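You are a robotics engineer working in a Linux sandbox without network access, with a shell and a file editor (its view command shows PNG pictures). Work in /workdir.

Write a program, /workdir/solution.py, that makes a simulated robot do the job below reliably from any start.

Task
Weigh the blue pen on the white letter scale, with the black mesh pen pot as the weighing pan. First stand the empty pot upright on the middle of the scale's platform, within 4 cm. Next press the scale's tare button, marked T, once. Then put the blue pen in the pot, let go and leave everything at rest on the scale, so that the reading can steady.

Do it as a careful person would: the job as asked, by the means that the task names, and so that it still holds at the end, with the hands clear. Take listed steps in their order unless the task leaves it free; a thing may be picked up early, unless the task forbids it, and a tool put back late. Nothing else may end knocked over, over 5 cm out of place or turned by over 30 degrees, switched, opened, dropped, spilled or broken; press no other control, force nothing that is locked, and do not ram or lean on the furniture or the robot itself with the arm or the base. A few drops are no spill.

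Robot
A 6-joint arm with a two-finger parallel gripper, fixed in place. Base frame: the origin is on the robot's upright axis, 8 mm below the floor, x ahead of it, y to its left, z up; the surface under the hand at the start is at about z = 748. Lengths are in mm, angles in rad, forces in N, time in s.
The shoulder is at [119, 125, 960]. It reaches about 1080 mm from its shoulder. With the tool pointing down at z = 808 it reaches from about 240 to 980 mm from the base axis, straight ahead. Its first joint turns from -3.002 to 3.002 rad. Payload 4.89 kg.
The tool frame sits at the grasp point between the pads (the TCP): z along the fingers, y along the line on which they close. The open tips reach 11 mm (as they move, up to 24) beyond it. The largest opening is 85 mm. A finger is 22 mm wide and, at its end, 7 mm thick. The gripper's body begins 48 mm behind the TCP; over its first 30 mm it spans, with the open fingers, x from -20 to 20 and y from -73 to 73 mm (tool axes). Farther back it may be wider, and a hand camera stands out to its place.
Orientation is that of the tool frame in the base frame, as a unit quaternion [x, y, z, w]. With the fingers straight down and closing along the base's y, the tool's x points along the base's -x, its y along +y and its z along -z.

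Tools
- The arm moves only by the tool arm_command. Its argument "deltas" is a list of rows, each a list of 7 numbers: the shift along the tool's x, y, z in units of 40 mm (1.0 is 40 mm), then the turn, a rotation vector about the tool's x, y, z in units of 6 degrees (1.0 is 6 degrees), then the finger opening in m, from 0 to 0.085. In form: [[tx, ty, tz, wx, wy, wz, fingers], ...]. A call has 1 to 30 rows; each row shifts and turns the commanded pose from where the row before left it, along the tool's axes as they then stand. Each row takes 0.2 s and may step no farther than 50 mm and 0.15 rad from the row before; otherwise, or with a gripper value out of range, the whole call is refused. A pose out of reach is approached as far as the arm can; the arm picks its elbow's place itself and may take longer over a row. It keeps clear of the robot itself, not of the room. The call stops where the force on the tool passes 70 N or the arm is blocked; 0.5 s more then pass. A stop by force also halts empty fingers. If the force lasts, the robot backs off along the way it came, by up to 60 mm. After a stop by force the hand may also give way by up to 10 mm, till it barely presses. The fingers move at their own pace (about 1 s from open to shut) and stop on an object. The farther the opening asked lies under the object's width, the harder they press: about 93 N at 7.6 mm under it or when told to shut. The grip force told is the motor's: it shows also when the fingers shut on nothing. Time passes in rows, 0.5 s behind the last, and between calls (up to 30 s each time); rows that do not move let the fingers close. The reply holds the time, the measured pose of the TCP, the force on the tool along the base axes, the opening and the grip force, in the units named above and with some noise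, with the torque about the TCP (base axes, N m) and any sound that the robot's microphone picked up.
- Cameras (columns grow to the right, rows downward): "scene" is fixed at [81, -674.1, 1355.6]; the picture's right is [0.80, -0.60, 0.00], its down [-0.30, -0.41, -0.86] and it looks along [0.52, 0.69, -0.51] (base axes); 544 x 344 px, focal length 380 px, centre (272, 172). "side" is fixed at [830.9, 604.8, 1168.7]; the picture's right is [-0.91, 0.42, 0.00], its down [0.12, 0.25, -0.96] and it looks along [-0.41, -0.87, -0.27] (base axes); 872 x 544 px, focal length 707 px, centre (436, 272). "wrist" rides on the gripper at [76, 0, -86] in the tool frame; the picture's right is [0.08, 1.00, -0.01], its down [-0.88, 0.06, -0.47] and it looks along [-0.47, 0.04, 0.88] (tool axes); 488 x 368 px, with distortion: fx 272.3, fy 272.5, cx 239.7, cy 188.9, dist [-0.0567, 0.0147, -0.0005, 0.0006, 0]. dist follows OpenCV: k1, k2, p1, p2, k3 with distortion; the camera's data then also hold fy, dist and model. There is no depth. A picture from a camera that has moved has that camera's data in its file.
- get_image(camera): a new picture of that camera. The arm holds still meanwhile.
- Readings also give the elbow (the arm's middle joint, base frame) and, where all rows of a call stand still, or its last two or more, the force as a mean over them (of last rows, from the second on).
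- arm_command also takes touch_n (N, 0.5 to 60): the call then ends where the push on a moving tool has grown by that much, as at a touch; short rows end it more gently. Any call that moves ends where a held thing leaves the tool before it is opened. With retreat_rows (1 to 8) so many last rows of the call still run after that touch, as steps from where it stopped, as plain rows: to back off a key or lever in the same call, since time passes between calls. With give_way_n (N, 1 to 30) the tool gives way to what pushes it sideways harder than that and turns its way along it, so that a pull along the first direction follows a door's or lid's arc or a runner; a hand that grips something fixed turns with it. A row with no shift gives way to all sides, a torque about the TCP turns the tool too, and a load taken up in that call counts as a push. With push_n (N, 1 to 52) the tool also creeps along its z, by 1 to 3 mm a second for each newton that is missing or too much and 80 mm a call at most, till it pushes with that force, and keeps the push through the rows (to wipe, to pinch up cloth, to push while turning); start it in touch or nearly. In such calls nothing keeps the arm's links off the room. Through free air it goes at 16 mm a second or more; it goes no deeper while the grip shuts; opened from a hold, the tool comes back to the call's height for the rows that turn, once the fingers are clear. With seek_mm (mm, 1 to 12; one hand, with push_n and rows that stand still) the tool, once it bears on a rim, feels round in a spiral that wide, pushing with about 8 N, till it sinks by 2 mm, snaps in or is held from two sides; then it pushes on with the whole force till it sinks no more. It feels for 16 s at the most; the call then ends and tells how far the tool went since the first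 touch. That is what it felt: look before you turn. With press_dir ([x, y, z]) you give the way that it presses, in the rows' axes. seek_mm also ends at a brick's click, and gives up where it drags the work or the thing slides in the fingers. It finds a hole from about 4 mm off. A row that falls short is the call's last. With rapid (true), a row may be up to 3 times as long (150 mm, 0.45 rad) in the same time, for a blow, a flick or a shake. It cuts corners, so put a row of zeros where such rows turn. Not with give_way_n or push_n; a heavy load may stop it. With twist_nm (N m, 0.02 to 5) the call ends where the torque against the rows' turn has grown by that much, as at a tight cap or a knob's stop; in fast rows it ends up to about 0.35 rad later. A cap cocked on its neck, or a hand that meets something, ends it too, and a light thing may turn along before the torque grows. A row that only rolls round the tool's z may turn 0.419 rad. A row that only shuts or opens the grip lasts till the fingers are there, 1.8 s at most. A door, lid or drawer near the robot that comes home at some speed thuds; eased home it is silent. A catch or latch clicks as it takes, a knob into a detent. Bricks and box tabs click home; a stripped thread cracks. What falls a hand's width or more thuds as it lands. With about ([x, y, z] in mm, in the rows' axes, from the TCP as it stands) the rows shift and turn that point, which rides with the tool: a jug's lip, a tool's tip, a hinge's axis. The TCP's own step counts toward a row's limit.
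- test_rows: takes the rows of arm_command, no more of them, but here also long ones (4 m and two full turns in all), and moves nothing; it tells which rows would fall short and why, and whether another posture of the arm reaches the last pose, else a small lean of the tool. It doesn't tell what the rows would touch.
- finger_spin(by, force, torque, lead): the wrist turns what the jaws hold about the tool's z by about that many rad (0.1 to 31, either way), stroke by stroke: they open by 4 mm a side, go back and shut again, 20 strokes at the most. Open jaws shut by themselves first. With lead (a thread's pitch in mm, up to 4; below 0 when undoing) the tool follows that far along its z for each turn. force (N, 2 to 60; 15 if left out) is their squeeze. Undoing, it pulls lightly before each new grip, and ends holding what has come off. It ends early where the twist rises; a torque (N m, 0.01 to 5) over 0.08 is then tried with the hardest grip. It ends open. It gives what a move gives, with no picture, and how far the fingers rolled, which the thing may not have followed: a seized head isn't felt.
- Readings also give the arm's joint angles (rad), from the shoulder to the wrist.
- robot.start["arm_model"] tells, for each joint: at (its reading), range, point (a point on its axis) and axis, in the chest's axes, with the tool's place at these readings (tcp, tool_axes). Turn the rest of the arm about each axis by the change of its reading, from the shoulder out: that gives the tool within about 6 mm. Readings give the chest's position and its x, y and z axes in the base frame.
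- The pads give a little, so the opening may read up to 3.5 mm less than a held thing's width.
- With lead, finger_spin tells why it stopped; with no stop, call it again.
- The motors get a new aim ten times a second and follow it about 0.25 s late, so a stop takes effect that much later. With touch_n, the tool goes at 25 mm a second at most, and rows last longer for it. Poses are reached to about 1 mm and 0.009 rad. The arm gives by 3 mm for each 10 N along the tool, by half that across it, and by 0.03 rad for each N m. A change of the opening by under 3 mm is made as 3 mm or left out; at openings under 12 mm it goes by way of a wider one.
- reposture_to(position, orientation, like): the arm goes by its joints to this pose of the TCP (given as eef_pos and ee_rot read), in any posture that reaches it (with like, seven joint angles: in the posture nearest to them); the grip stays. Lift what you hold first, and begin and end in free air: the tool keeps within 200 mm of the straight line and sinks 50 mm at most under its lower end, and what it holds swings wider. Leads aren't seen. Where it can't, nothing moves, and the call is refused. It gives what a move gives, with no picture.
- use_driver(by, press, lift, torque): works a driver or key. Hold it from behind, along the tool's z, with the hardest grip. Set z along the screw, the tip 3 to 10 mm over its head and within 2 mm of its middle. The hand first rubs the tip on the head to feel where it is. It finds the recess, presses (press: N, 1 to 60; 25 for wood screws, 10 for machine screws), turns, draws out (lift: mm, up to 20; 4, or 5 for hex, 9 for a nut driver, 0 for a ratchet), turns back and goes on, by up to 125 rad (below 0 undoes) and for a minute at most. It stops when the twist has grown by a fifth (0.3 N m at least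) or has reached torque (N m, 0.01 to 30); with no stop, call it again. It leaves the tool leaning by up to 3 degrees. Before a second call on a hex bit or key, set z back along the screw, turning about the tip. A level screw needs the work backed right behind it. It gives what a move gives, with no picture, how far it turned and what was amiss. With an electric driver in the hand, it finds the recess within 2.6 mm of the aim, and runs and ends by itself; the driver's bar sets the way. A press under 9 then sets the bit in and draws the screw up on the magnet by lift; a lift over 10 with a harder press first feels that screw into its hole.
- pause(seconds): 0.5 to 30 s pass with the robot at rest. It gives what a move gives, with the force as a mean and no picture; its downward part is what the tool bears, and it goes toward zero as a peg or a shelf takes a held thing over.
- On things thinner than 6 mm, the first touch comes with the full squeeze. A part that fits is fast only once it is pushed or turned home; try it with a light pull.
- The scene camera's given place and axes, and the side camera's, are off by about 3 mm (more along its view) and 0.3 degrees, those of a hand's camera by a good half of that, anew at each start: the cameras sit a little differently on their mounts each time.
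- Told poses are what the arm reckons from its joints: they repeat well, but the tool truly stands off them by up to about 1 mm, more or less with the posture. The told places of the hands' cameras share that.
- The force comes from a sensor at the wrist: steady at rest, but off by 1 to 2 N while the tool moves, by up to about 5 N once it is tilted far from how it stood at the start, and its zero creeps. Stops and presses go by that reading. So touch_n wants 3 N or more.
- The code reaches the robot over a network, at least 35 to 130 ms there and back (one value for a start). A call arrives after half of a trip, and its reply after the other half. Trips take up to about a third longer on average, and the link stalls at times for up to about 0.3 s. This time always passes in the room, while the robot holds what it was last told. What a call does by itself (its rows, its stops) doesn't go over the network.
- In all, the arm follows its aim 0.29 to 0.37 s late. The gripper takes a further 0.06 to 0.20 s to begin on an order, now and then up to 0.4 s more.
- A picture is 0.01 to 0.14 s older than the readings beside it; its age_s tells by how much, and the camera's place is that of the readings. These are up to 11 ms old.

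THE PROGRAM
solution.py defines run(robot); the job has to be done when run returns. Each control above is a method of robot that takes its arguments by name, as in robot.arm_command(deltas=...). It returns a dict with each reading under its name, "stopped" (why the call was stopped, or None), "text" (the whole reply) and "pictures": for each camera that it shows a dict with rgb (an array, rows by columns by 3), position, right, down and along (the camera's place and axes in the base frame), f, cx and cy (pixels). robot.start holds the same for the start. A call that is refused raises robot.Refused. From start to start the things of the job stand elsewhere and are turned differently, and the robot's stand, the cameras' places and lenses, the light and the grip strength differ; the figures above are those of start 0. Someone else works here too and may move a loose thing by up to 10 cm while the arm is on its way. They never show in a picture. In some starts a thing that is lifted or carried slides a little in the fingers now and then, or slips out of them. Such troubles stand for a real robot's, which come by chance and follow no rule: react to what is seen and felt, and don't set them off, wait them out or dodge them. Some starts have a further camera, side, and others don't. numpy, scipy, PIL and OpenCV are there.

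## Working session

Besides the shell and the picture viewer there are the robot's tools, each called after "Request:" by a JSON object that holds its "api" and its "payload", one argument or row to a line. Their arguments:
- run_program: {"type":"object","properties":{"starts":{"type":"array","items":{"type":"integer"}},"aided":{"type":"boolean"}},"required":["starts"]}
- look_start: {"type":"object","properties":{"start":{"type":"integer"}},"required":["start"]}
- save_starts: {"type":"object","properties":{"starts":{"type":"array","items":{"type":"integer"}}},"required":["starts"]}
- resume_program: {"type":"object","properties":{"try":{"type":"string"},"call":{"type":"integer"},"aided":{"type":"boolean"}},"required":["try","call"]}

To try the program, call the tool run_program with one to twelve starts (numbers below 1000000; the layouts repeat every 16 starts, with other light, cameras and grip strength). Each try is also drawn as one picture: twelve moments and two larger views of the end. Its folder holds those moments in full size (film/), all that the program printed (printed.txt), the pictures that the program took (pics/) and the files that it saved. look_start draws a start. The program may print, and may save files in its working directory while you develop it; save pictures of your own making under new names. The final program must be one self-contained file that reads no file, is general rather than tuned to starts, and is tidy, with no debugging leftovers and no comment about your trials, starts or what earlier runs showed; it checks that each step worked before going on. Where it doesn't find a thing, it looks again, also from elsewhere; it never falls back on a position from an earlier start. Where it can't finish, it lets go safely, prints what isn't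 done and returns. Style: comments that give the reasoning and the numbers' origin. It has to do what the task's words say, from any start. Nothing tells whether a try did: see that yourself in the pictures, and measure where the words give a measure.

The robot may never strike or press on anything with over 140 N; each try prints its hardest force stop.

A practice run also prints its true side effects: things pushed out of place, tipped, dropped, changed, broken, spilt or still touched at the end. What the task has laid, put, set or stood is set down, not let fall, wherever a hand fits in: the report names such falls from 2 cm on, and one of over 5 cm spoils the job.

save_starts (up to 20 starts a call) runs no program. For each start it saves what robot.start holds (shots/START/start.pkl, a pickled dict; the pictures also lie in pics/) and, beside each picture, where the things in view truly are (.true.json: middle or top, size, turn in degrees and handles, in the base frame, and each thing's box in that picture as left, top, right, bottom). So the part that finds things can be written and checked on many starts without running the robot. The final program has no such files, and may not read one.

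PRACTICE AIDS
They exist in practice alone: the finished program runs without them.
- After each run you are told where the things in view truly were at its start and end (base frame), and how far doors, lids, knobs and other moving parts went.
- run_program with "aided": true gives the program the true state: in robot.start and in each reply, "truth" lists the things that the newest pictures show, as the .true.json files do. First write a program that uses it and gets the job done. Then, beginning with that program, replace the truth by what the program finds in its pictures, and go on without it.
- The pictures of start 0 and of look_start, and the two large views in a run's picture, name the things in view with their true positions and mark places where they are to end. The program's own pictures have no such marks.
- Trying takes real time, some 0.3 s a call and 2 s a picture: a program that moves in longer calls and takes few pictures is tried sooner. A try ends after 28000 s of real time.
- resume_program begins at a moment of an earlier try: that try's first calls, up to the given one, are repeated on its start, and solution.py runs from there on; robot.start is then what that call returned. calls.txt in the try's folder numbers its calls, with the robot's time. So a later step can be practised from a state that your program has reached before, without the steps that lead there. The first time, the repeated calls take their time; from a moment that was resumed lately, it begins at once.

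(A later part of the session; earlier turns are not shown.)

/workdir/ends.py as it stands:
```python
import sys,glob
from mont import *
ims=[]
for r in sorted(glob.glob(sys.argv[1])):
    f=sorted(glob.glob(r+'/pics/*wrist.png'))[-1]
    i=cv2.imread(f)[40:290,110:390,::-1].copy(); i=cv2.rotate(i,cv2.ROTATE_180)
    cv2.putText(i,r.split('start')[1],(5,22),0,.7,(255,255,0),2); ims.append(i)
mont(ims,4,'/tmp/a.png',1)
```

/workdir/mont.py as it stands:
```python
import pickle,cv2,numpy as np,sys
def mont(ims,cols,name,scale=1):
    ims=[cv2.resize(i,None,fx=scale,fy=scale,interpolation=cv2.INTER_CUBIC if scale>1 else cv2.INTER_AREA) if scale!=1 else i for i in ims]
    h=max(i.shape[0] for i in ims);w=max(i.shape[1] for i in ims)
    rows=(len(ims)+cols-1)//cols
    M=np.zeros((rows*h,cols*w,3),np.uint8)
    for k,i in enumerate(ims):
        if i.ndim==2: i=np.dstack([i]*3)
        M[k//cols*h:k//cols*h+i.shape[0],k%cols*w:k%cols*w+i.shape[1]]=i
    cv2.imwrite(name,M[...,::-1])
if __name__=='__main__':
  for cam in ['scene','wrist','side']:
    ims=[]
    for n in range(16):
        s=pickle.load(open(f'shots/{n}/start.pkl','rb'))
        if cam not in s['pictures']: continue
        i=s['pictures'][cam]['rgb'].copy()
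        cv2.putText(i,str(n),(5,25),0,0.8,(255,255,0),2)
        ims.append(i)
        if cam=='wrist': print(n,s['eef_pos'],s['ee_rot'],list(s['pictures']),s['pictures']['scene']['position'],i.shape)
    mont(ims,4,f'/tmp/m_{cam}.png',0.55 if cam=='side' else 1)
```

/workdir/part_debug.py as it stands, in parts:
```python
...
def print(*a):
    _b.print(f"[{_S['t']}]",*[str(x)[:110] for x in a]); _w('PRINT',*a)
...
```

Request:
{"api": "run_program", "payload": {
  "starts": [3008,3009,3010,3011,3012,3013,3014,3015,3016,3017,3018,3019]
}}

```text
start 3008: the program ran to its end; ended at 297 s after 186 calls; force stops 0; side effects: none; picture: runs/026_start3008/film.png
truly, at the start (base frame, mm): pen pot middle [625.0, 88.0, 799.0], turned -83.0 degrees; letter scale pan top [696.0, -148.0, 767.0], turned -95.0 degrees; letter scale tare button middle [585.0, -195.0, 768.0], slid to -0.0 (shut 0.0, open 2.0); pen middle [480.0, -307.0, 753.0], turned 27.0 degrees; letter scale middle [678.0, -147.0, 758.0], turned -95.0 degrees; black key middle [873.0, 187.0, 895.0], turned -1.0 degrees; letterbox door middle [882.0, 247.0, 890.0], turned to 0.0 degrees (shut 0.0, open 112.0); letterbox middle [928.0, 247.0, 899.0], turned -91.0 degrees
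truly, at the end (base frame, mm): pen pot middle [695.0, -149.0, 817.0], turned -82.0 degrees; letter scale pan top [696.0, -148.0, 767.0], turned -95.0 degrees; letter scale tare button middle [585.0, -195.0, 768.0], slid to -0.0 (shut 0.0, open 2.0); pen middle [701.0, -155.0, 831.0], turned -18.0 degrees; letter scale middle [678.0, -147.0, 758.0], turned -95.0 degrees
truly, parts that move: letter scale tare button slides from 0 (shut) to 2 (open) mm: -0 at the start, -0 to -0 on the way, -0 at the end; letterbox door turns from 0 (shut) to 112 (open) degrees: 0 at the start, 0 to 0 on the way, 0 at the end
Setback: the pot is no longer where it was.
Done: the pen rests in the pot on the tared scale.

start 3009: the program ran to its end; ended at 221 s after 142 calls; force stops 0; side effects: none; picture: runs/026_start3009/film.png
truly, at the start (base frame, mm): pen pot middle [514.0, 254.0, 750.0], turned -1.0 degrees; letter scale pan top [624.0, 0.0, 720.0], turned -64.0 degrees; letter scale tare button middle [557.0, -92.0, 721.0], slid to -0.0 (shut 0.0, open 2.0); pen middle [496.0, -194.0, 708.0], turned -87.0 degrees; letter scale middle [609.0, -7.0, 712.0], turned -64.0 degrees; pencil middle [503.0, -320.0, 707.0], turned -34.0 degrees; ink pad middle [708.0, -328.0, 710.0], turned -72.0 degrees
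truly, at the end (base frame, mm): pen pot middle [623.0, 2.0, 768.0], turned -2.0 degrees; letter scale pan top [624.0, 0.0, 720.0], turned -64.0 degrees; letter scale tare button middle [557.0, -92.0, 721.0], slid to -0.0 (shut 0.0, open 2.0); pen middle [629.0, 0.0, 781.0], turned -2.0 degrees; letter scale middle [609.0, -7.0, 712.0], turned -64.0 degrees; black key middle [804.0, 237.0, 841.0], turned 6.0 degrees; pencil middle [503.0, -320.0, 707.0], turned -34.0 degrees
truly, parts that move: letter scale tare button slides from 0 (shut) to 2 (open) mm: -0 at the start, -0 to -0 on the way, -0 at the end; letterbox door turns from 0 (shut) to 112 (open) degrees: 0 at the start, 0 to 0 on the way, 0 at the end; top drawer slides from 0 (shut) to 369 (open) mm: 0 at the start, 0 to 0 on the way, 0 at the end; letterbox lock turns from 0 (shut) to 90 (open) degrees: 0 at the start, 0 to 0 on the way, 0 at the end
Done: the pen rests in the pot on the tared scale.

start 3010: the program ran to its end; ended at 259 s after 157 calls; force stops 0; side effects: none; picture: runs/026_start3010/film.png
truly, at the start (base frame, mm): pen pot middle [662.0, 101.0, 788.0], turned -36.0 degrees; letter scale pan top [679.0, -192.0, 757.0], turned -78.0 degrees; letter scale tare button middle [586.0, -269.0, 758.0], slid to -0.0 (shut 0.0, open 2.0); pen middle [543.0, -418.0, 743.0], turned 87.0 degrees
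truly, at the end (base frame, mm): pen pot middle [679.0, -191.0, 807.0], turned -37.0 degrees; letter scale pan top [679.0, -192.0, 757.0], turned -78.0 degrees; letter scale tare button middle [586.0, -269.0, 758.0], slid to -0.0 (shut 0.0, open 2.0); pen middle [685.0, -188.0, 821.0], turned 166.0 degrees; letter scale middle [661.0, -196.0, 747.0], turned -78.0 degrees
truly, parts that move: letter scale tare button slides from 0 (shut) to 2 (open) mm: -0 at the start, -0 to -0 on the way, -0 at the end; letterbox lock turns from 0 (shut) to 90 (open) degrees: 0 at the start, 0 to 0 on the way, 0 at the end; letterbox door turns from 0 (shut) to 112 (open) degrees: 0 at the start, 0 to 0 on the way, 0 at the end
Setback: the pot is no longer where it was.
Done: the pen rests in the pot on the tared scale.

start 3011: the program ran to its end; ended at 237 s after 140 calls; force stops 0; side effects: none; picture: runs/026_start3011/film.png
truly, at the start (base frame, mm): pen pot middle [600.0, 55.0, 739.0], turned 65.0 degrees; letter scale pan top [681.0, -219.0, 709.0], turned -103.0 degrees; letter scale tare button middle [571.0, -249.0, 710.0], slid to -0.0 (shut 0.0, open 2.0); pen middle [507.0, -346.0, 696.0], turned 22.0 degrees; pencil middle [391.0, -527.0, 695.0], turned -117.0 degrees; letter scale middle [664.0, -216.0, 700.0], turned -103.0 degrees; ink pad middle [693.0, -465.0, 699.0], turned -128.0 degrees
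truly, at the end (base frame, mm): pen pot middle [680.0, -216.0, 756.0], turned 66.0 degrees; letter scale pan top [681.0, -219.0, 709.0], turned -103.0 degrees; letter scale tare button middle [571.0, -249.0, 710.0], slid to -0.0 (shut 0.0, open 2.0); pen middle [686.0, -216.0, 769.0], turned 162.0 degrees; letter scale middle [664.0, -216.0, 700.0], turned -103.0 degrees
truly, parts that move: letter scale tare button slides from 0 (shut) to 2 (open) mm: -0 at the start, -0 to -0 on the way, -0 at the end; letterbox lock turns from 0 (shut) to 90 (open) degrees: 0 at the start, 0 to 0 on the way, 0 at the end; letterbox door turns from 0 (shut) to 112 (open) degrees: 0 at the start, 0 to 0 on the way, 0 at the end
Done: the pen rests in the pot on the tared scale.

start 3012: the program ran to its end; ended at 233 s after 137 calls; force stops 0; side effects: none; picture: runs/026_start3012/film.png
truly, at the start (base frame, mm): pen pot middle [549.0, 82.0, 733.0], turned 97.0 degrees; letter scale pan top [624.0, -97.0, 703.0], turned -85.0 degrees; letter scale tare button middle [530.0, -159.0, 704.0], slid to -0.0 (shut 0.0, open 2.0); pen middle [519.0, -279.0, 690.0], turned 42.0 degrees; letter scale middle [607.0, -98.0, 694.0], turned -85.0 degrees; ink pad middle [676.0, -379.0, 693.0], turned -117.0 degrees; pencil middle [406.0, -431.0, 689.0], turned -115.0 degrees
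truly, at the end (base frame, mm): pen pot middle [623.0, -95.0, 750.0], turned 98.0 degrees; letter scale pan top [624.0, -97.0, 703.0], turned -85.0 degrees; letter scale tare button middle [530.0, -159.0, 704.0], slid to -0.0 (shut 0.0, open 2.0); pen middle [628.0, -92.0, 763.0], turned 176.0 degrees; letter scale middle [607.0, -98.0, 694.0], turned -85.0 degrees; black key middle [814.0, 143.0, 822.0], turned 1.0 degrees
truly, parts that move: letter scale tare button slides from 0 (shut) to 2 (open) mm: -0 at the start, -0 to -0 on the way, -0 at the end; letterbox door turns from 0 (shut) to 112 (open) degrees: 0 at the start, 0 to 0 on the way, 0 at the end; letterbox lock turns from 0 (shut) to 90 (open) degrees: 0 at the start, 0 to 0 on the way, 0 at the end; middle drawer slides from 0 (shut) to 364 (open) mm: 0 at the start, 0 to 0 on the way, 0 at the end
Done: the pen rests in the pot on the tared scale.

start 3013: the program ran to its end; ended at 287 s after 168 calls; force stops 0; side effects: none; picture: runs/026_start3013/film.png
truly, at the start (base frame, mm): pen pot middle [608.0, -9.0, 795.0], turned 132.0 degrees; letter scale pan top [647.0, -257.0, 763.0], turned -81.0 degrees; letter scale tare button middle [550.0, -330.0, 764.0], slid to -0.0 (shut 0.0, open 2.0); pen middle [471.0, -584.0, 749.0], turned -98.0 degrees; letter scale middle [629.0, -260.0, 754.0], turned -81.0 degrees
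truly, at the end (base frame, mm): pen pot middle [646.0, -258.0, 814.0], turned 134.0 degrees; letter scale pan top [647.0, -257.0, 763.0], turned -81.0 degrees; letter scale tare button middle [550.0, -330.0, 764.0], slid to -0.0 (shut 0.0, open 2.0); pen middle [652.0, -255.0, 827.0], turned 168.0 degrees; letter scale middle [629.0, -260.0, 754.0], turned -81.0 degrees
truly, parts that move: letter scale tare button slides from 0 (shut) to 2 (open) mm: -0 at the start, -0 to -0 on the way, -0 at the end; letterbox door turns from 0 (shut) to 112 (open) degrees: 0 at the start, 0 to 0 on the way, 0 at the end; desk lamp switch slides from 0 (shut) to 2 (open) mm: -0 at the start, -0 to -0 on the way, -0 at the end
Setback: the pen is no longer where it was.
Done: the pen rests in the pot on the tared scale.

start 3014: the program ran to its end; ended at 371 s after 227 calls; force stops 0; side effects: none; picture: runs/026_start3014/film.png
truly, at the start (base frame, mm): pen pot middle [512.0, 207.0, 793.0], turned 90.0 degrees; letter scale pan top [642.0, -1.0, 761.0], turned -105.0 degrees; letter scale tare button middle [523.0, -28.0, 762.0], slid to -0.0 (shut 0.0, open 2.0); pen middle [472.0, -203.0, 748.0], turned -78.0 degrees; letter scale middle [624.0, 3.0, 752.0], turned -105.0 degrees; black key middle [813.0, 267.0, 890.0], turned 4.0 degrees; letterbox lock middle [830.0, 260.0, 890.0], turned to 0.0 degrees (shut 0.0, open 90.0)
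truly, at the end (base frame, mm): pen pot middle [642.0, -4.0, 812.0], turned 90.0 degrees; letter scale pan top [642.0, -1.0, 761.0], turned -105.0 degrees; letter scale tare button middle [523.0, -28.0, 762.0], slid to -0.0 (shut 0.0, open 2.0); pen middle [649.0, -5.0, 825.0], turned 0.0 degrees; letter scale middle [624.0, 3.0, 752.0], turned -105.0 degrees; black key middle [813.0, 267.0, 890.0], turned 4.0 degrees; pencil middle [414.0, -301.0, 746.0], turned -105.0 degrees
truly, parts that move: letter scale tare button slides from 0 (shut) to 2 (open) mm: -0 at the start, -0 to -0 on the way, -0 at the end; letterbox lock turns from 0 (shut) to 90 (open) degrees: 0 at the start, 0 to 0 on the way, 0 at the end; letterbox door turns from 0 (shut) to 112 (open) degrees: 0 at the start, 0 to 0 on the way, 0 at the end
Setback: the pot is no longer where it was.
Setback: a move was stopped in row 6: the held thing left the tool.
Setback: a move was stopped in row 1: the held thing left the tool.
Done: the pen rests in the pot on the tared scale.

start 3015: the program ran to its end; ended at 254 s after 154 calls; force stops 0; side effects: none; picture: runs/026_start3015/film.png
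truly, at the start (base frame, mm): pen pot middle [638.0, 85.0, 718.0], turned 14.0 degrees; letter scale pan top [770.0, -208.0, 690.0], turned -109.0 degrees; letter scale tare button middle [662.0, -225.0, 691.0], slid to -0.0 (shut 0.0, open 2.0); pen middle [536.0, -325.0, 678.0], turned 118.0 degrees; letter scale middle [754.0, -202.0, 681.0], turned -109.0 degrees
truly, at the end (base frame, mm): pen pot middle [769.0, -206.0, 735.0], turned 17.0 degrees; letter scale pan top [770.0, -208.0, 690.0], turned -109.0 degrees; letter scale tare button middle [662.0, -225.0, 691.0], slid to -0.0 (shut 0.0, open 2.0); pen middle [773.0, -207.0, 748.0], turned 169.0 degrees; letter scale middle [754.0, -202.0, 681.0], turned -109.0 degrees
truly, parts that move: letter scale tare button slides from 0 (shut) to 2 (open) mm: -0 at the start, -0 to -0 on the way, -0 at the end; letterbox door turns from 0 (shut) to 112 (open) degrees: 0 at the start, 0 to 0 on the way, 0 at the end; letterbox lock turns from 0 (shut) to 90 (open) degrees: 0 at the start, 0 to 0 on the way, 0 at the end; top drawer slides from 0 (shut) to 353 (open) mm: 0 at the start, 0 to 0 on the way, 0 at the end
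Setback: the pot is no longer where it was.
Done: the pen rests in the pot on the tared scale.

start 3016: the program ran to its end; ended at 219 s after 140 calls; force stops 0; side effects: none; picture: runs/026_start3016/film.png
truly, at the start (base frame, mm): pen pot middle [545.0, 59.0, 747.0], turned 81.0 degrees; letter scale pan top [659.0, -186.0, 717.0], turned -92.0 degrees; letter scale tare button middle [556.0, -235.0, 718.0], slid to -0.0 (shut 0.0, open 2.0); pen middle [522.0, -375.0, 704.0], turned 113.0 degrees; black key middle [845.0, 200.0, 838.0], turned 2.0 degrees; letterbox door middle [852.0, 257.0, 833.0], turned to 0.0 degrees (shut 0.0, open 112.0)
truly, at the end (base frame, mm): pen pot middle [657.0, -185.0, 764.0], turned 81.0 degrees; letter scale pan top [659.0, -186.0, 717.0], turned -92.0 degrees; letter scale tare button middle [556.0, -235.0, 718.0], slid to -0.0 (shut 0.0, open 2.0); pen middle [674.0, -186.0, 784.0], turned 168.0 degrees; letter scale middle [642.0, -185.0, 708.0], turned -92.0 degrees; ink pad middle [694.0, -369.0, 707.0], turned -105.0 degrees; pencil middle [486.0, -474.0, 703.0], turned -89.0 degrees
truly, parts that move: letter scale tare button slides from 0 (shut) to 2 (open) mm: -0 at the start, -0 to -0 on the way, -0 at the end; letterbox door turns from 0 (shut) to 112 (open) degrees: 0 at the start, 0 to 0 on the way, 0 at the end; top drawer slides from 0 (shut) to 369 (open) mm: 0 at the start, 0 to 0 on the way, 0 at the end; middle drawer slides from 0 (shut) to 369 (open) mm: 0 at the start, 0 to 0 on the way, 0 at the end
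Done: the pen rests in the pot on the tared scale.

start 3017: the program ran to its end; ended at 300 s after 184 calls; force stops 0; side effects: none; picture: runs/026_start3017/film.png
truly, at the start (base frame, mm): pen pot middle [630.0, -16.0, 744.0], turned 136.0 degrees; letter scale pan top [674.0, -209.0, 714.0], turned -91.0 degrees; letter scale tare button middle [573.0, -260.0, 715.0], slid to -0.0 (shut 0.0, open 2.0); pen middle [551.0, -488.0, 702.0], turned -89.0 degrees; black key middle [853.0, 176.0, 834.0], turned 3.0 degrees; letterbox door middle [858.0, 233.0, 829.0], turned to 0.0 degrees (shut 0.0, open 112.0)
truly, at the end (base frame, mm): pen pot middle [671.0, -206.0, 761.0], turned 137.0 degrees; letter scale pan top [674.0, -209.0, 714.0], turned -91.0 degrees; letter scale tare button middle [573.0, -260.0, 715.0], slid to -0.0 (shut 0.0, open 2.0); pen middle [677.0, -205.0, 774.0], turned 165.0 degrees; letter scale middle [657.0, -209.0, 705.0], turned -91.0 degrees
truly, parts that move: letter scale tare button slides from 0 (shut) to 2 (open) mm: -0 at the start, -0 to -0 on the way, -0 at the end; letterbox door turns from 0 (shut) to 112 (open) degrees: 0 at the start, 0 to 0 on the way, 0 at the end
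Setback: the pot has left its place on the platform.
Done: the pen rests in the pot on the tared scale.

start 3018: the program ran to its end; ended at 453 s after 256 calls; force stops 0; side effects: none; picture: runs/026_start3018/film.png
truly, at the start (base frame, mm): pen pot middle [614.0, 17.0, 787.0], turned -178.0 degrees; letter scale pan top [707.0, -271.0, 755.0], turned -108.0 degrees; letter scale tare button middle [587.0, -291.0, 756.0], slid to -0.0 (shut 0.0, open 2.0); pen middle [553.0, -445.0, 741.0], turned 71.0 degrees; black key middle [912.0, 130.0, 884.0], turned -2.0 degrees; letter scale middle [689.0, -265.0, 746.0], turned -108.0 degrees
truly, at the end (base frame, mm): pen pot middle [706.0, -270.0, 806.0], turned -179.0 degrees; letter scale pan top [707.0, -271.0, 755.0], turned -108.0 degrees; letter scale tare button middle [587.0, -291.0, 756.0], slid to -0.0 (shut 0.0, open 2.0); pen middle [725.0, -280.0, 828.0], turned 151.0 degrees; letter scale middle [689.0, -265.0, 746.0], turned -108.0 degrees
truly, parts that move: letter scale tare button slides from 0 (shut) to 2 (open) mm: -0 at the start, -0 to -0 on the way, -0 at the end; letterbox door turns from 0 (shut) to 112 (open) degrees: 0 at the start, 0 to 0 on the way, 0 at the end; top drawer slides from 0 (shut) to 393 (open) mm: 0 at the start, 0 to 0 on the way, 0 at the end; desk lamp switch slides from 0 (shut) to 2 (open) mm: -0 at the start, -0 to -0 on the way, -0 at the end
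Setback: a move was stopped in row 5: the held thing left the tool.
Setback: a move was stopped in row 5: the held thing left the tool.
Setback: a move was stopped in row 3: the held thing left the tool.
Setback: the pen has slipped out of the fingers.
Done: the pen rests in the pot on the tared scale.

start 3019: the program ran to its end; ended at 222 s after 140 calls; force stops 0; side effects: none; picture: runs/026_start3019/film.png
truly, at the start (base frame, mm): pen pot middle [511.0, -36.0, 718.0], turned -146.0 degrees; letter scale pan top [713.0, -151.0, 689.0], turned -83.0 degrees; letter scale tare button middle [622.0, -214.0, 690.0], slid to -0.0 (shut 0.0, open 2.0); pen middle [436.0, -274.0, 677.0], turned 112.0 degrees; pencil middle [535.0, -429.0, 676.0], turned -70.0 degrees
truly, at the end (base frame, mm): pen pot middle [711.0, -153.0, 735.0], turned -145.0 degrees; letter scale pan top [713.0, -151.0, 689.0], turned -83.0 degrees; letter scale tare button middle [622.0, -214.0, 690.0], slid to -0.0 (shut 0.0, open 2.0); pen middle [715.0, -153.0, 748.0], turned 169.0 degrees; letter scale middle [696.0, -153.0, 681.0], turned -83.0 degrees; pencil middle [535.0, -429.0, 676.0], turned -70.0 degrees
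truly, parts that move: letter scale tare button slides from 0 (shut) to 2 (open) mm: -0 at the start, -0 to -0 on the way, -0 at the end; letterbox door turns from 0 (shut) to 112 (open) degrees: 0 at the start, 0 to 0 on the way, 0 at the end; letterbox lock turns from 0 (shut) to 90 (open) degrees: 0 at the start, 0 to 0 on the way, 0 at the end; top drawer slides from 0 (shut) to 357 (open) mm: 0 at the start, 0 to 0 on the way, 0 at the end; middle drawer slides from 0 (shut) to 357 (open) mm: 0 at the start, 0 to 0 on the way, 0 at the end
Done: the pen rests in the pot on the tared scale.
```

```bash
cd /workdir && python ends.py 'runs/026_*'
```

```text
(no output)
```

View /tmp/a.png

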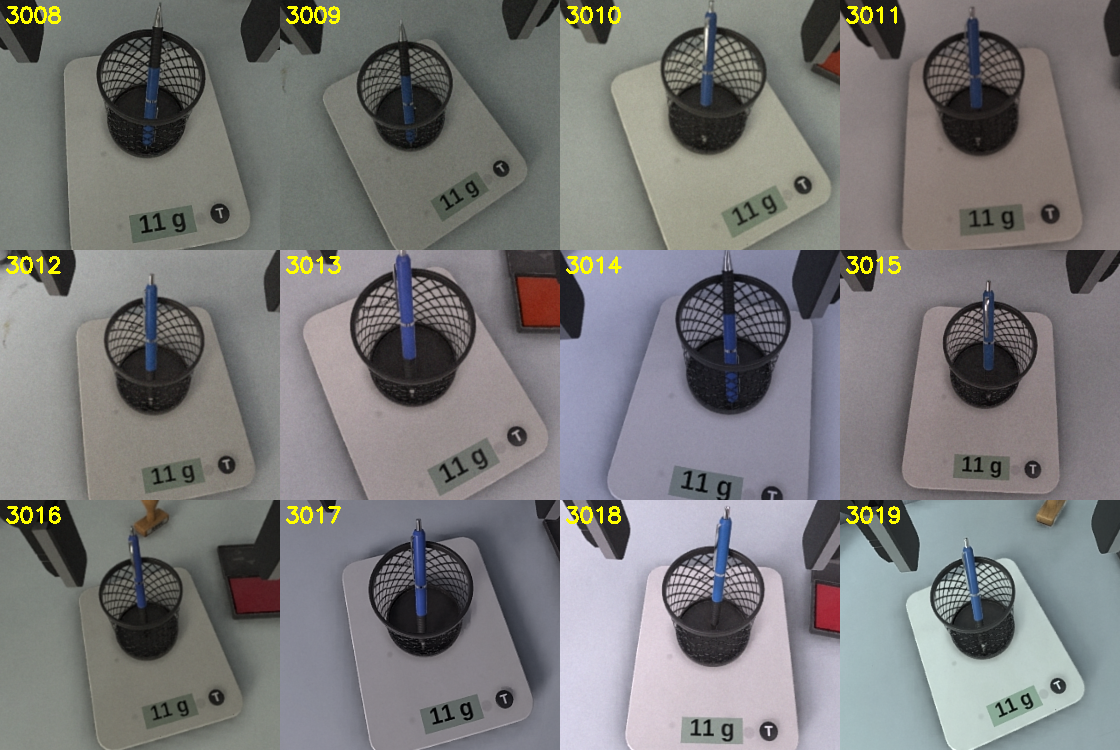

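View /workdir/runs/026_start3018/film.png

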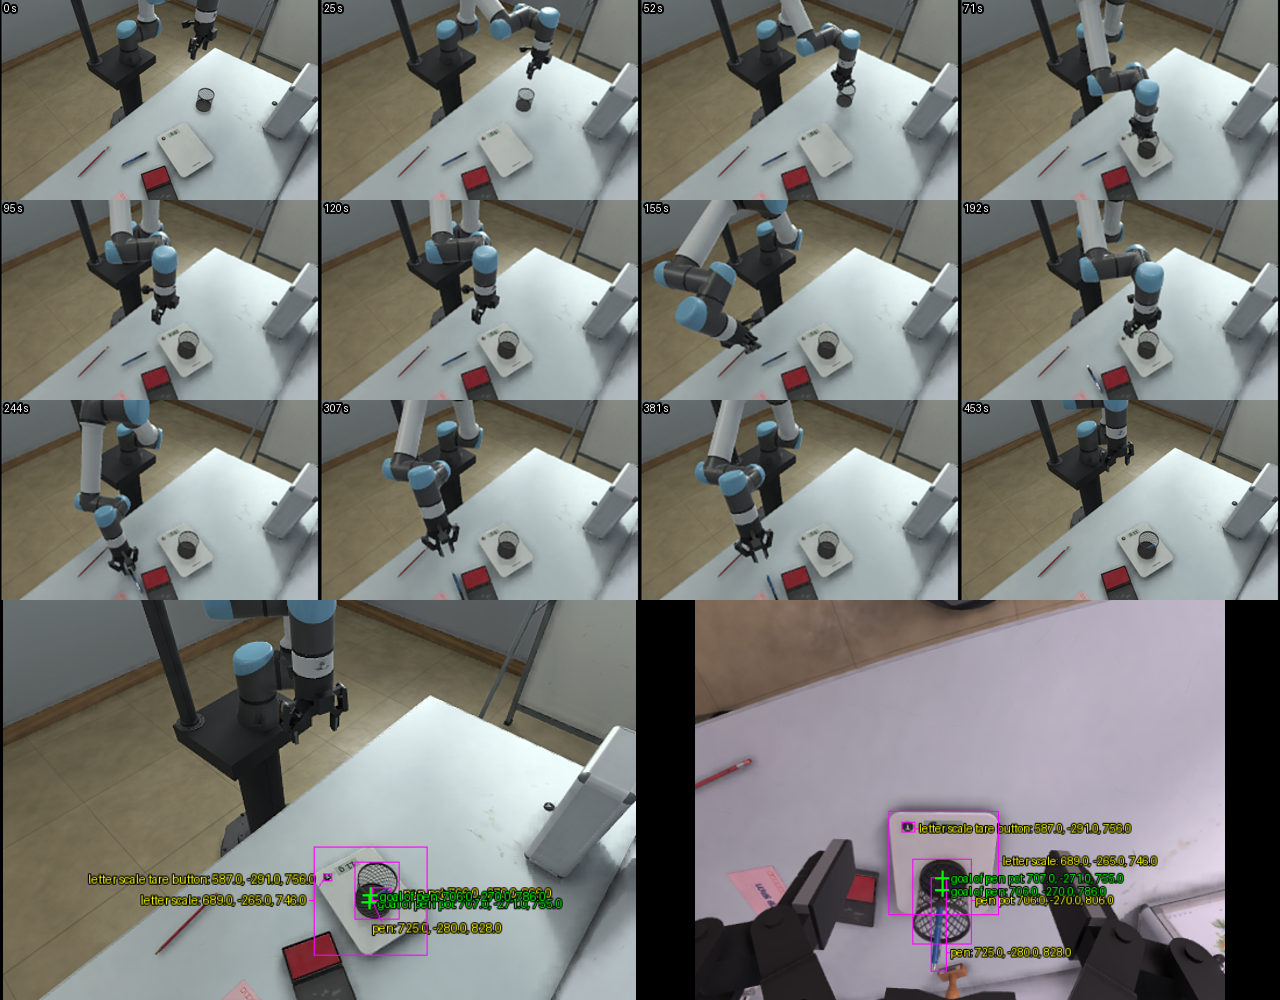

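```bash
cd /workdir && cat ml.py; sed -n 95,256p runs/026_start3018/calls.txt | awk '{printf "%s:%s:%s ", $1,$2,substr($4,1,3)} END{print ""}'; ls runs/026_start3018/pics | grep wrist.png | tr '\n' ' '; python - <<'E'
import sys,glob,json
sys.path.insert(0,'/workdir')
from mont import *
ims=[]
for f in sorted(glob.glob('/workdir/runs/026_start3018/pics/*wrist.png')):
    n=int(f.split('/')[-1][:3]); d=json.load(open(f[:-3]+'json'))
    if n>95 and d['position'][2]<1000 or n>95 and abs(d['along'][2])<.5:
        i=cv2.imread(f)[:,:,::-1].copy(); cv2.putText(i,str(n),(5,25),0,.9,(255,255,0),2); ims.append(i)
print(len(ims)); mont(ims,4,'/tmp/a.png',.7)
E
```

```text
import sys,pickle,re
from mont import *
L=pickle.load(open(sys.argv[1]+'/log.pkl','rb'))
pat=sys.argv[2] if len(sys.argv)>2 else '.'
ims=[]
for n,e in enumerate(L):
    if re.search(pat,f"{n}:"+e['tag']+':'+e['cam']):
        i=e['pic']['rgb'].copy()
        if i.shape[1]>488: i=cv2.resize(i,None,fx=488/i.shape[1],fy=488/i.shape[1],interpolation=cv2.INTER_AREA)
        cv2.putText(i,f"{n}:"+e['tag'],(5,22),0,0.7,(255,255,0),2); ims.append(i)
mont(ims,int(sys.argv[3]) if len(sys.argv)>3 else 4,'/tmp/a.png',float(sys.argv[4]) if len(sys.argv)>4 else 1)
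95:149.3:pau 96:149.4:get 97:151.2:arm 98:154.7:arm 99:161.7:arm 100:162.8:pau 101:162.9:get 102:163.9:arm 103:166.0:arm 104:169.8:arm 105:170.7:arm 106:171.8:pau 107:171.9:get 108:173.6:arm 109:174.7:pau 110:176.0:arm 111:180.9:arm 112:182.0:pau 113:182.1:get 114:183.9:arm 115:185.8:arm 116:188.9:arm 117:190.0:pau 118:190.1:get 119:191.6:arm 120:192.7:pau 121:192.8:get 122:196.8:pau 123:196.9:get 124:202.5:arm 125:203.6:pau 126:203.7:get 127:208.2:arm 128:209.3:pau 129:209.4:get 130:214.3:arm 131:215.4:pau 132:215.5:get 133:219.8:pau 134:219.9:get 135:221.6:arm 136:225.4:arm 137:229.3:arm 138:236.3:arm 139:237.4:pau 140:237.4:get 141:238.5:arm 142:240.6:arm 143:244.2:arm 144:245.1:arm 145:246.2:pau 146:246.3:get 147:247.9:arm 148:249.0:pau 149:250.4:arm 150:254.5:arm 151:259.4:arm 152:260.5:pau 153:260.6:get 154:262.4:arm 155:264.5:arm 156:267.4:arm 157:268.5:pau 158:268.6:get 159:270.0:arm 160:271.1:pau 161:271.2:get 162:275.0:pau 163:275.1:get 164:280.3:arm 165:281.4:pau 166:281.5:get 167:285.6:arm 168:286.7:pau 169:286.8:get 170:291.2:arm 171:292.3:pau 172:292.4:get 173:296.7:pau 174:296.8:get 175:298.6:arm 176:302.5:arm 177:306.6:arm 178:313.6:arm 179:314.7:pau 180:314.8:get 181:315.8:arm 182:318.1:arm 183:321.8:arm 184:322.7:arm 185:323.8:pau 186:323.9:get 187:325.3:arm 188:326.4:pau 189:327.6:arm 190:329.3:arm 191:330.9:arm 192:333.0:arm 193:336.7:arm 194:341.7:arm 195:342.8:pau 196:342.9:get 197:344.2:arm 198:345.3:pau 199:345.4:get 200:348.9:pau 201:349.0:get 202:354.4:arm 203:355.5:pau 204:355.6:get 205:360.0:arm 206:361.1:pau 207:361.2:get 208:365.9:arm 209:367.0:pau 210:367.1:get 211:370.9:pau 212:371.0:get 213:372.7:arm 214:376.7:arm 215:380.8:arm 216:387.8:arm 217:388.9:pau 218:389.0:get 219:390.0:arm 220:392.1:arm 221:396.1:arm 222:397.0:arm 223:398.1:pau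 224:398.2:get 225:399.8:arm 226:400.9:pau 227:402.4:arm 228:406.5:arm 229:411.6:arm 230:412.7:pau 231:412.8:get 232:414.7:arm 233:418.1:arm 234:419.1:pau 235:419.2:get 236:424.1:arm 237:425.9:arm 238:426.8:arm 239:428.7:arm 240:431.5:arm 241:432.6:pau 242:432.7:get 243:434.0:arm 244:435.1:pau 245:435.2:get 246:438.7:arm 247:439.8:pau 248:439.9:get 249:441.4:arm 250:442.5:pau 251:442.6:get 252:445.4:arm 253:446.4:pau 254:446.5:get 255:449.4:arm 256:453.0:pau 
000_wrist.png 002_wrist.png 006_wrist.png 009_wrist.png 013_wrist.png 015_wrist.png 020_wrist.png 023_wrist.png 030_wrist.png 035_wrist.png 041_wrist.png 045_wrist.png 049_wrist.png 053_wrist.png 063_wrist.png 067_wrist.png 071_wrist.png 075_wrist.png 082_wrist.png 085_wrist.png 098_wrist.png 100_wrist.png 105_wrist.png 109_wrist.png 112_wrist.png 115_wrist.png 121_wrist.png 129_wrist.png 136_wrist.png 141_wrist.png 145_wrist.png 147_wrist.png 151_wrist.png 154_wrist.png 158_wrist.png 160_wrist.png 167_wrist.png 174_wrist.png 182_wrist.png 187_wrist.png 190_wrist.png 193_wrist.png 196_wrist.png 199_wrist.png 203_wrist.png 205_wrist.png 212_wrist.png 219_wrist.png 230_wrist.png 233_wrist.png 235_wrist.png 238_wrist.png 242_wrist.png 245_wrist.png 247_wrist.png 254_wrist.png 260_wrist.png 268_wrist.png 272_wrist.png 280_wrist.png 283_wrist.png 286_wrist.png 289_wrist.png 292_wrist.png 12
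```

View /tmp/a.png

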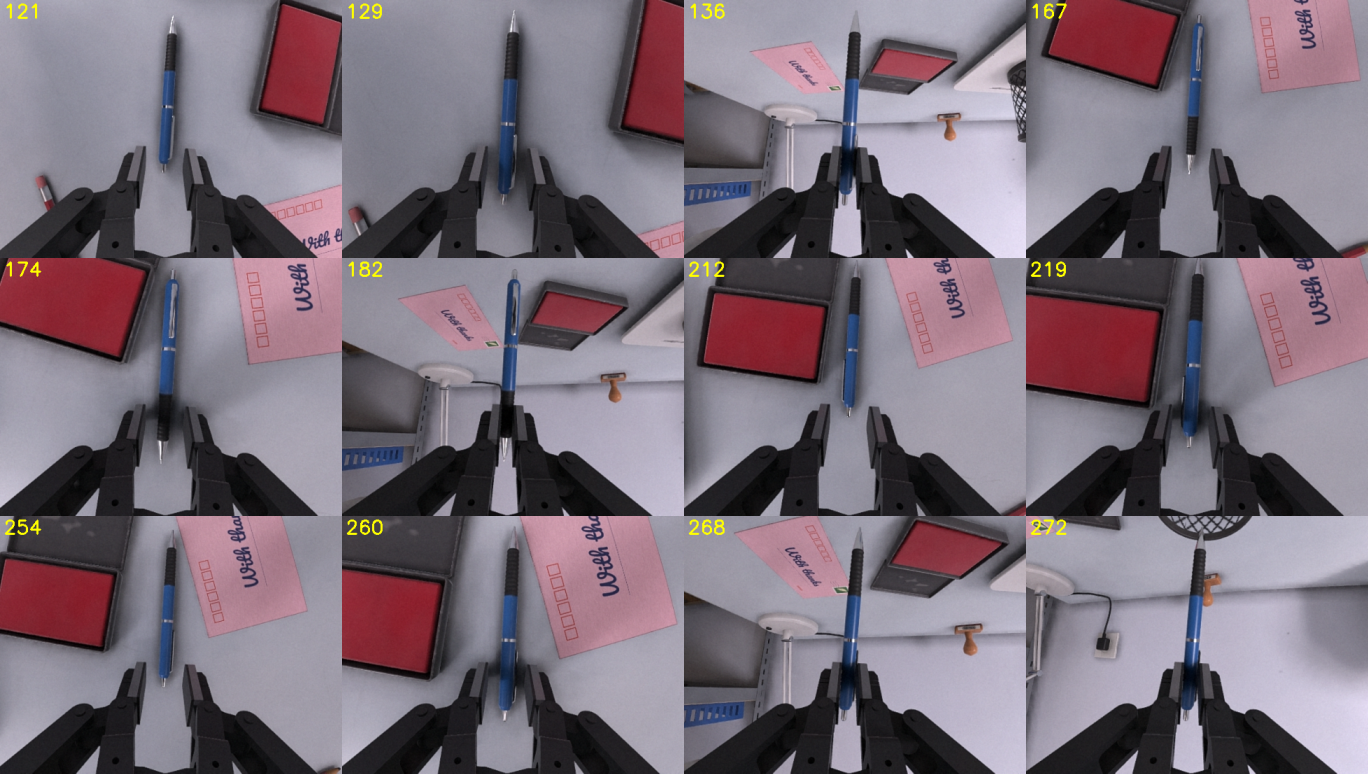

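Request:
{"api": "run_program", "payload": {
  "starts": [3020,3021,3022,3023,480001,480002,480005,480009,480012,480013,480014,480015]
}}

```text
start 3020: the program ran to its end; ended at 225 s after 141 calls; force stops 0; side effects: none; picture: runs/027_start3020/film.png
truly, at the start (base frame, mm): pen pot middle [693.0, 177.0, 747.0], turned -81.0 degrees; letter scale pan top [693.0, -154.0, 716.0], turned -95.0 degrees; letter scale tare button middle [587.0, -199.0, 717.0], slid to -0.0 (shut 0.0, open 2.0); pen middle [496.0, -249.0, 704.0], turned 87.0 degrees; pencil middle [513.0, -470.0, 703.0], turned -138.0 degrees
truly, at the end (base frame, mm): pen pot middle [691.0, -152.0, 764.0], turned -86.0 degrees; letter scale pan top [693.0, -154.0, 716.0], turned -95.0 degrees; letter scale tare button middle [587.0, -199.0, 717.0], slid to -0.0 (shut 0.0, open 2.0); pen middle [708.0, -155.0, 784.0], turned 165.0 degrees; letter scale middle [675.0, -153.0, 708.0], turned -95.0 degrees
truly, parts that move: letter scale tare button slides from 0 (shut) to 2 (open) mm: -0 at the start, -0 to -0 on the way, -0 at the end; letterbox door turns from 0 (shut) to 112 (open) degrees: 0 at the start, 0 to 0 on the way, 0 at the end; top drawer slides from 0 (shut) to 371 (open) mm: 0 at the start, 0 to 0 on the way, 0 at the end; letterbox lock turns from 0 (shut) to 90 (open) degrees: 0 at the start, 0 to 0 on the way, 0 at the end
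Done: the pen rests in the pot on the tared scale.

start 3021: the program ran to its end; ended at 248 s after 152 calls; force stops 0; side effects: none; picture: runs/027_start3021/film.png
truly, at the start (base frame, mm): pen pot middle [549.0, -48.0, 717.0], turned 178.0 degrees; letter scale pan top [652.0, -221.0, 688.0], turned -79.0 degrees; letter scale tare button middle [568.0, -289.0, 689.0], slid to -0.0 (shut 0.0, open 2.0); pen middle [498.0, -384.0, 676.0], turned -148.0 degrees; pencil middle [542.0, -490.0, 675.0], turned -70.0 degrees
truly, at the end (base frame, mm): pen pot middle [650.0, -221.0, 733.0], turned 178.0 degrees; letter scale pan top [652.0, -221.0, 688.0], turned -79.0 degrees; letter scale tare button middle [568.0, -289.0, 689.0], slid to -0.0 (shut 0.0, open 2.0); pen middle [654.0, -226.0, 746.0], turned -25.0 degrees; letter scale middle [636.0, -224.0, 680.0], turned -79.0 degrees
truly, parts that move: letter scale tare button slides from 0 (shut) to 2 (open) mm: -0 at the start, -0 to -0 on the way, -0 at the end; letterbox door turns from 0 (shut) to 112 (open) degrees: 0 at the start, 0 to 0 on the way, 0 at the end
Setback: the pot is no longer where it was.
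Done: the pen rests in the pot on the tared scale.

start 3022: the program ran to its end; ended at 214 s after 135 calls; force stops 0; side effects: none; picture: runs/027_start3022/film.png
truly, at the start (base frame, mm): pen pot middle [603.0, 80.0, 722.0], turned -10.0 degrees; letter scale pan top [678.0, -130.0, 693.0], turned -83.0 degrees; letter scale tare button middle [588.0, -193.0, 694.0], slid to -0.0 (shut 0.0, open 2.0); pen middle [566.0, -353.0, 680.0], turned 144.0 degrees; pencil middle [493.0, -439.0, 679.0], turned -130.0 degrees
truly, at the end (base frame, mm): pen pot middle [677.0, -127.0, 738.0], turned -9.0 degrees; letter scale pan top [678.0, -130.0, 693.0], turned -83.0 degrees; letter scale tare button middle [588.0, -193.0, 694.0], slid to -0.0 (shut 0.0, open 2.0); pen middle [683.0, -127.0, 750.0], turned 169.0 degrees; letter scale middle [662.0, -132.0, 684.0], turned -83.0 degrees
truly, parts that move: letter scale tare button slides from 0 (shut) to 2 (open) mm: -0 at the start, -0 to -0 on the way, -0 at the end; letterbox door turns from 0 (shut) to 112 (open) degrees: 0 at the start, 0 to 0 on the way, 0 at the end; letterbox lock turns from 0 (shut) to 90 (open) degrees: 0 at the start, 0 to 0 on the way, 0 at the end
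Done: the pen rests in the pot on the tared scale.

start 3023: the program ran to its end; ended at 212 s after 134 calls; force stops 0; side effects: none; picture: runs/027_start3023/film.png
truly, at the start (base frame, mm): pen pot middle [713.0, 10.0, 716.0], turned 135.0 degrees; letter scale pan top [785.0, -204.0, 687.0], turned -107.0 degrees; letter scale tare button middle [677.0, -224.0, 688.0], slid to -0.0 (shut 0.0, open 2.0); pen middle [639.0, -326.0, 675.0], turned -30.0 degrees; black key middle [873.0, 129.0, 803.0], turned 0.0 degrees; letterbox door middle [881.0, 183.0, 799.0], turned to 0.0 degrees (shut 0.0, open 112.0); letterbox middle [923.0, 184.0, 807.0], turned -90.0 degrees
truly, at the end (base frame, mm): pen pot middle [784.0, -199.0, 733.0], turned 135.0 degrees; letter scale pan top [785.0, -204.0, 687.0], turned -107.0 degrees; letter scale tare button middle [677.0, -224.0, 688.0], slid to -0.0 (shut 0.0, open 2.0); pen middle [789.0, -201.0, 746.0], turned -12.0 degrees; letter scale middle [769.0, -199.0, 679.0], turned -107.0 degrees
truly, parts that move: letter scale tare button slides from 0 (shut) to 2 (open) mm: -0 at the start, -0 to -0 on the way, -0 at the end; letterbox door turns from 0 (shut) to 112 (open) degrees: 0 at the start, 0 to 0 on the way, 0 at the end; letterbox lock turns from 0 (shut) to 90 (open) degrees: 0 at the start, 0 to 0 on the way, 0 at the end
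Done: the pen rests in the pot on the tared scale.

start 480001: the program ran to its end; ended at 223 s after 141 calls; force stops 0; side effects: none; picture: runs/027_start480001/film.png
truly, at the start (base frame, mm): pen pot middle [514.0, 254.0, 750.0], turned -1.0 degrees; letter scale pan top [624.0, 0.0, 720.0], turned -64.0 degrees; letter scale tare button middle [557.0, -92.0, 721.0], slid to -0.0 (shut 0.0, open 2.0); pen middle [496.0, -194.0, 708.0], turned -87.0 degrees
truly, at the end (base frame, mm): pen pot middle [621.0, 0.0, 768.0], turned -1.0 degrees; letter scale pan top [624.0, 0.0, 720.0], turned -64.0 degrees; letter scale tare button middle [557.0, -92.0, 721.0], slid to -0.0 (shut 0.0, open 2.0); pen middle [627.0, -1.0, 781.0], turned -1.0 degrees; letter scale middle [609.0, -8.0, 712.0], turned -64.0 degrees; black key middle [804.0, 237.0, 841.0], turned 6.0 degrees; pencil middle [503.0, -320.0, 707.0], turned -34.0 degrees
truly, parts that move: letter scale tare button slides from 0 (shut) to 2 (open) mm: -0 at the start, -0 to -0 on the way, -0 at the end; letterbox door turns from 0 (shut) to 112 (open) degrees: 0 at the start, 0 to 0 on the way, 0 at the end; letterbox lock turns from 0 (shut) to 90 (open) degrees: 0 at the start, 0 to 0 on the way, 0 at the end
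Done: the pen rests in the pot on the tared scale.

start 480002: the program ran to its end; ended at 227 s after 141 calls; force stops 0; side effects: none; picture: runs/027_start480002/film.png
truly, at the start (base frame, mm): pen pot middle [662.0, 101.0, 788.0], turned -36.0 degrees; letter scale pan top [679.0, -192.0, 757.0], turned -78.0 degrees; letter scale tare button middle [586.0, -269.0, 758.0], slid to -0.0 (shut 0.0, open 2.0); pen middle [543.0, -418.0, 743.0], turned 87.0 degrees; letter scale middle [661.0, -196.0, 747.0], turned -78.0 degrees
truly, at the end (base frame, mm): pen pot middle [677.0, -194.0, 807.0], turned -36.0 degrees; letter scale pan top [679.0, -192.0, 757.0], turned -78.0 degrees; letter scale tare button middle [586.0, -269.0, 758.0], slid to -0.0 (shut 0.0, open 2.0); pen middle [684.0, -192.0, 820.0], turned 169.0 degrees; letter scale middle [661.0, -196.0, 747.0], turned -78.0 degrees
truly, parts that move: letter scale tare button slides from 0 (shut) to 2 (open) mm: -0 at the start, -0 to -0 on the way, -0 at the end; letterbox lock turns from 0 (shut) to 90 (open) degrees: 0 at the start, 0 to 0 on the way, 0 at the end; letterbox door turns from 0 (shut) to 112 (open) degrees: 0 at the start, 0 to 0 on the way, 0 at the end
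Done: the pen rests in the pot on the tared scale.

start 480005: the program ran to its end; ended at 424 s after 237 calls; force stops 0; side effects: none; picture: runs/027_start480005/film.png
truly, at the start (base frame, mm): pen pot middle [608.0, -9.0, 795.0], turned 132.0 degrees; letter scale pan top [647.0, -257.0, 763.0], turned -81.0 degrees; letter scale tare button middle [550.0, -330.0, 764.0], slid to -0.0 (shut 0.0, open 2.0); pen middle [471.0, -584.0, 749.0], turned -98.0 degrees; pencil middle [362.0, -578.0, 748.0], turned -133.0 degrees; pink envelope middle [625.0, -576.0, 745.0], turned -5.0 degrees; ink pad middle [703.0, -455.0, 752.0], turned -108.0 degrees; letter scale middle [629.0, -260.0, 754.0], turned -81.0 degrees
truly, at the end (base frame, mm): pen pot middle [644.0, -256.0, 814.0], turned 133.0 degrees; letter scale pan top [647.0, -257.0, 763.0], turned -81.0 degrees; letter scale tare button middle [550.0, -330.0, 764.0], slid to -0.0 (shut 0.0, open 2.0); pen middle [648.0, -259.0, 829.0], turned -24.0 degrees; letter scale middle [629.0, -260.0, 754.0], turned -81.0 degrees
truly, parts that move: letter scale tare button slides from 0 (shut) to 2 (open) mm: -0 at the start, -0 to -0 on the way, -0 at the end; letterbox door turns from 0 (shut) to 112 (open) degrees: 0 at the start, 0 to 0 on the way, 0 at the end; top drawer slides from 0 (shut) to 394 (open) mm: 0 at the start, 0 to 0 on the way, 0 at the end; desk lamp switch slides from 0 (shut) to 2 (open) mm: -0 at the start, -0 to -0 on the way, -0 at the end
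Setback: a move was stopped in row 21: the held thing left the tool.
Setback: a move was stopped in row 3: the held thing left the tool.
Done: the pen rests in the pot on the tared scale.

start 480009: the program ran to its end; ended at 232 s after 136 calls; force stops 0; side effects: none; picture: runs/027_start480009/film.png
truly, at the start (base frame, mm): pen pot middle [630.0, -16.0, 744.0], turned 136.0 degrees; letter scale pan top [674.0, -209.0, 714.0], turned -91.0 degrees; letter scale tare button middle [573.0, -260.0, 715.0], slid to -0.0 (shut 0.0, open 2.0); pen middle [551.0, -488.0, 702.0], turned -89.0 degrees; letter scale middle [657.0, -209.0, 705.0], turned -91.0 degrees
truly, at the end (base frame, mm): pen pot middle [673.0, -209.0, 761.0], turned 137.0 degrees; letter scale pan top [674.0, -209.0, 714.0], turned -91.0 degrees; letter scale tare button middle [573.0, -260.0, 715.0], slid to -0.0 (shut 0.0, open 2.0); pen middle [678.0, -211.0, 774.0], turned -15.0 degrees; letter scale middle [657.0, -209.0, 705.0], turned -91.0 degrees
truly, parts that move: letter scale tare button slides from 0 (shut) to 2 (open) mm: -0 at the start, -0 to -0 on the way, -0 at the end; letterbox door turns from 0 (shut) to 112 (open) degrees: 0 at the start, 0 to 0 on the way, 0 at the end; middle drawer slides from 0 (shut) to 365 (open) mm: 0 at the start, 0 to 0 on the way, 0 at the end; desk lamp switch slides from 0 (shut) to 2 (open) mm: -0 at the start, -0 to -0 on the way, -0 at the end
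Done: the pen rests in the pot on the tared scale.

start 480012: the program ran to its end; ended at 296 s after 179 calls; force stops 0; side effects: none; picture: runs/027_start480012/film.png
truly, at the start (base frame, mm): pen pot middle [693.0, 177.0, 747.0], turned -81.0 degrees; letter scale pan top [693.0, -154.0, 716.0], turned -95.0 degrees; letter scale tare button middle [587.0, -199.0, 717.0], slid to -0.0 (shut 0.0, open 2.0); pen middle [495.0, -249.0, 704.0], turned 87.0 degrees
truly, at the end (base frame, mm): pen pot middle [692.0, -152.0, 764.0], turned -91.0 degrees; letter scale pan top [693.0, -154.0, 716.0], turned -95.0 degrees; letter scale tare button middle [587.0, -199.0, 717.0], slid to -0.0 (shut 0.0, open 2.0); pen middle [698.0, -147.0, 777.0], turned 178.0 degrees; letter scale middle [675.0, -153.0, 708.0], turned -95.0 degrees
truly, parts that move: letter scale tare button slides from 0 (shut) to 2 (open) mm: -0 at the start, -0 to -0 on the way, -0 at the end; letterbox lock turns from 0 (shut) to 90 (open) degrees: 0 at the start, 0 to 0 on the way, 0 at the end; letterbox door turns from 0 (shut) to 112 (open) degrees: 0 at the start, 0 to 0 on the way, 0 at the end; top drawer slides from 0 (shut) to 371 (open) mm: 0 at the start, 0 to 0 on the way, 0 at the end
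Setback: a move was stopped in row 7: the held thing left the tool.
Setback: the pot is no longer where it was.
Done: the pen rests in the pot on the tared scale.

start 480013: the program ran to its end; ended at 218 s after 136 calls; force stops 0; side effects: none; picture: runs/027_start480013/film.png
truly, at the start (base frame, mm): pen pot middle [549.0, -48.0, 717.0], turned 178.0 degrees; letter scale pan top [652.0, -220.0, 688.0], turned -79.0 degrees; letter scale tare button middle [568.0, -288.0, 689.0], slid to -0.0 (shut 0.0, open 2.0); pen middle [498.0, -384.0, 676.0], turned -148.0 degrees; letter scale middle [636.0, -224.0, 680.0], turned -79.0 degrees
truly, at the end (base frame, mm): pen pot middle [650.0, -221.0, 733.0], turned 180.0 degrees; letter scale pan top [652.0, -220.0, 688.0], turned -79.0 degrees; letter scale tare button middle [568.0, -288.0, 689.0], slid to -0.0 (shut 0.0, open 2.0); pen middle [654.0, -228.0, 746.0], turned -27.0 degrees; letter scale middle [636.0, -224.0, 680.0], turned -79.0 degrees
truly, parts that move: letter scale tare button slides from 0 (shut) to 2 (open) mm: -0 at the start, -0 to -0 on the way, -0 at the end; letterbox door turns from 0 (shut) to 112 (open) degrees: 0 at the start, 0 to 0 on the way, 0 at the end; top drawer slides from 0 (shut) to 350 (open) mm: 0 at the start, 0 to 0 on the way, 0 at the end; middle drawer slides from 0 (shut) to 350 (open) mm: 0 at the start, 0 to 0 on the way, 0 at the end
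Done: the pen rests in the pot on the tared scale.

start 480014: the program ran to its end; ended at 215 s after 136 calls; force stops 0; side effects: none; picture: runs/027_start480014/film.png
truly, at the start (base frame, mm): pen pot middle [603.0, 80.0, 722.0], turned -10.0 degrees; letter scale pan top [678.0, -130.0, 693.0], turned -83.0 degrees; letter scale tare button middle [588.0, -193.0, 694.0], slid to -0.0 (shut 0.0, open 2.0); pen middle [566.0, -353.0, 680.0], turned 144.0 degrees; pencil middle [493.0, -439.0, 679.0], turned -130.0 degrees
truly, at the end (base frame, mm): pen pot middle [676.0, -127.0, 738.0], turned -10.0 degrees; letter scale pan top [678.0, -130.0, 693.0], turned -83.0 degrees; letter scale tare button middle [588.0, -193.0, 694.0], slid to -0.0 (shut 0.0, open 2.0); pen middle [681.0, -127.0, 750.0], turned 169.0 degrees; letter scale middle [662.0, -132.0, 684.0], turned -83.0 degrees
truly, parts that move: letter scale tare button slides from 0 (shut) to 2 (open) mm: -0 at the start, -0 to -0 on the way, -0 at the end; letterbox door turns from 0 (shut) to 112 (open) degrees: 0 at the start, 0 to 0 on the way, 0 at the end; letterbox lock turns from 0 (shut) to 90 (open) degrees: 0 at the start, 0 to 0 on the way, 0 at the end
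Done: the pen rests in the pot on the tared scale.

start 480015: the program ran to its end; ended at 265 s after 164 calls; force stops 0; side effects: none; picture: runs/027_start480015/film.png
truly, at the start (base frame, mm): pen pot middle [713.0, 10.0, 716.0], turned 135.0 degrees; letter scale pan top [785.0, -204.0, 687.0], turned -107.0 degrees; letter scale tare button middle [677.0, -224.0, 688.0], slid to -0.0 (shut 0.0, open 2.0); pen middle [639.0, -326.0, 675.0], turned -30.0 degrees
truly, at the end (base frame, mm): pen pot middle [784.0, -198.0, 733.0], turned 132.0 degrees; letter scale pan top [785.0, -204.0, 687.0], turned -107.0 degrees; letter scale tare button middle [677.0, -224.0, 688.0], slid to -0.0 (shut 0.0, open 2.0); pen middle [790.0, -202.0, 745.0], turned -16.0 degrees; letter scale middle [769.0, -199.0, 679.0], turned -107.0 degrees
truly, parts that move: letter scale tare button slides from 0 (shut) to 2 (open) mm: -0 at the start, -0 to -0 on the way, -0 at the end; letterbox door turns from 0 (shut) to 112 (open) degrees: 0 at the start, 0 to 0 on the way, 0 at the end; letterbox lock turns from 0 (shut) to 90 (open) degrees: 0 at the start, 0 to 0 on the way, 0 at the end; top drawer slides from 0 (shut) to 353 (open) mm: 0 at the start, 0 to 0 on the way, 0 at the end; middle drawer slides from 0 (shut) to 353 (open) mm: 0 at the start, 0 to 0 on the way, 0 at the end
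Setback: the pen is no longer where it was.
Done: the pen rests in the pot on the tared scale.
```

```bash
cd /workdir && python ends.py 'runs/027_*' && md5sum solution.py runs/027_start3020/solution.py runs/026_start3008/solution.py
```

```text
89e8e66befaa7e3f57fb0849aee9aece  solution.py
89e8e66befaa7e3f57fb0849aee9aece  runs/027_start3020/solution.py
89e8e66befaa7e3f57fb0849aee9aece  runs/026_start3008/solution.py
```

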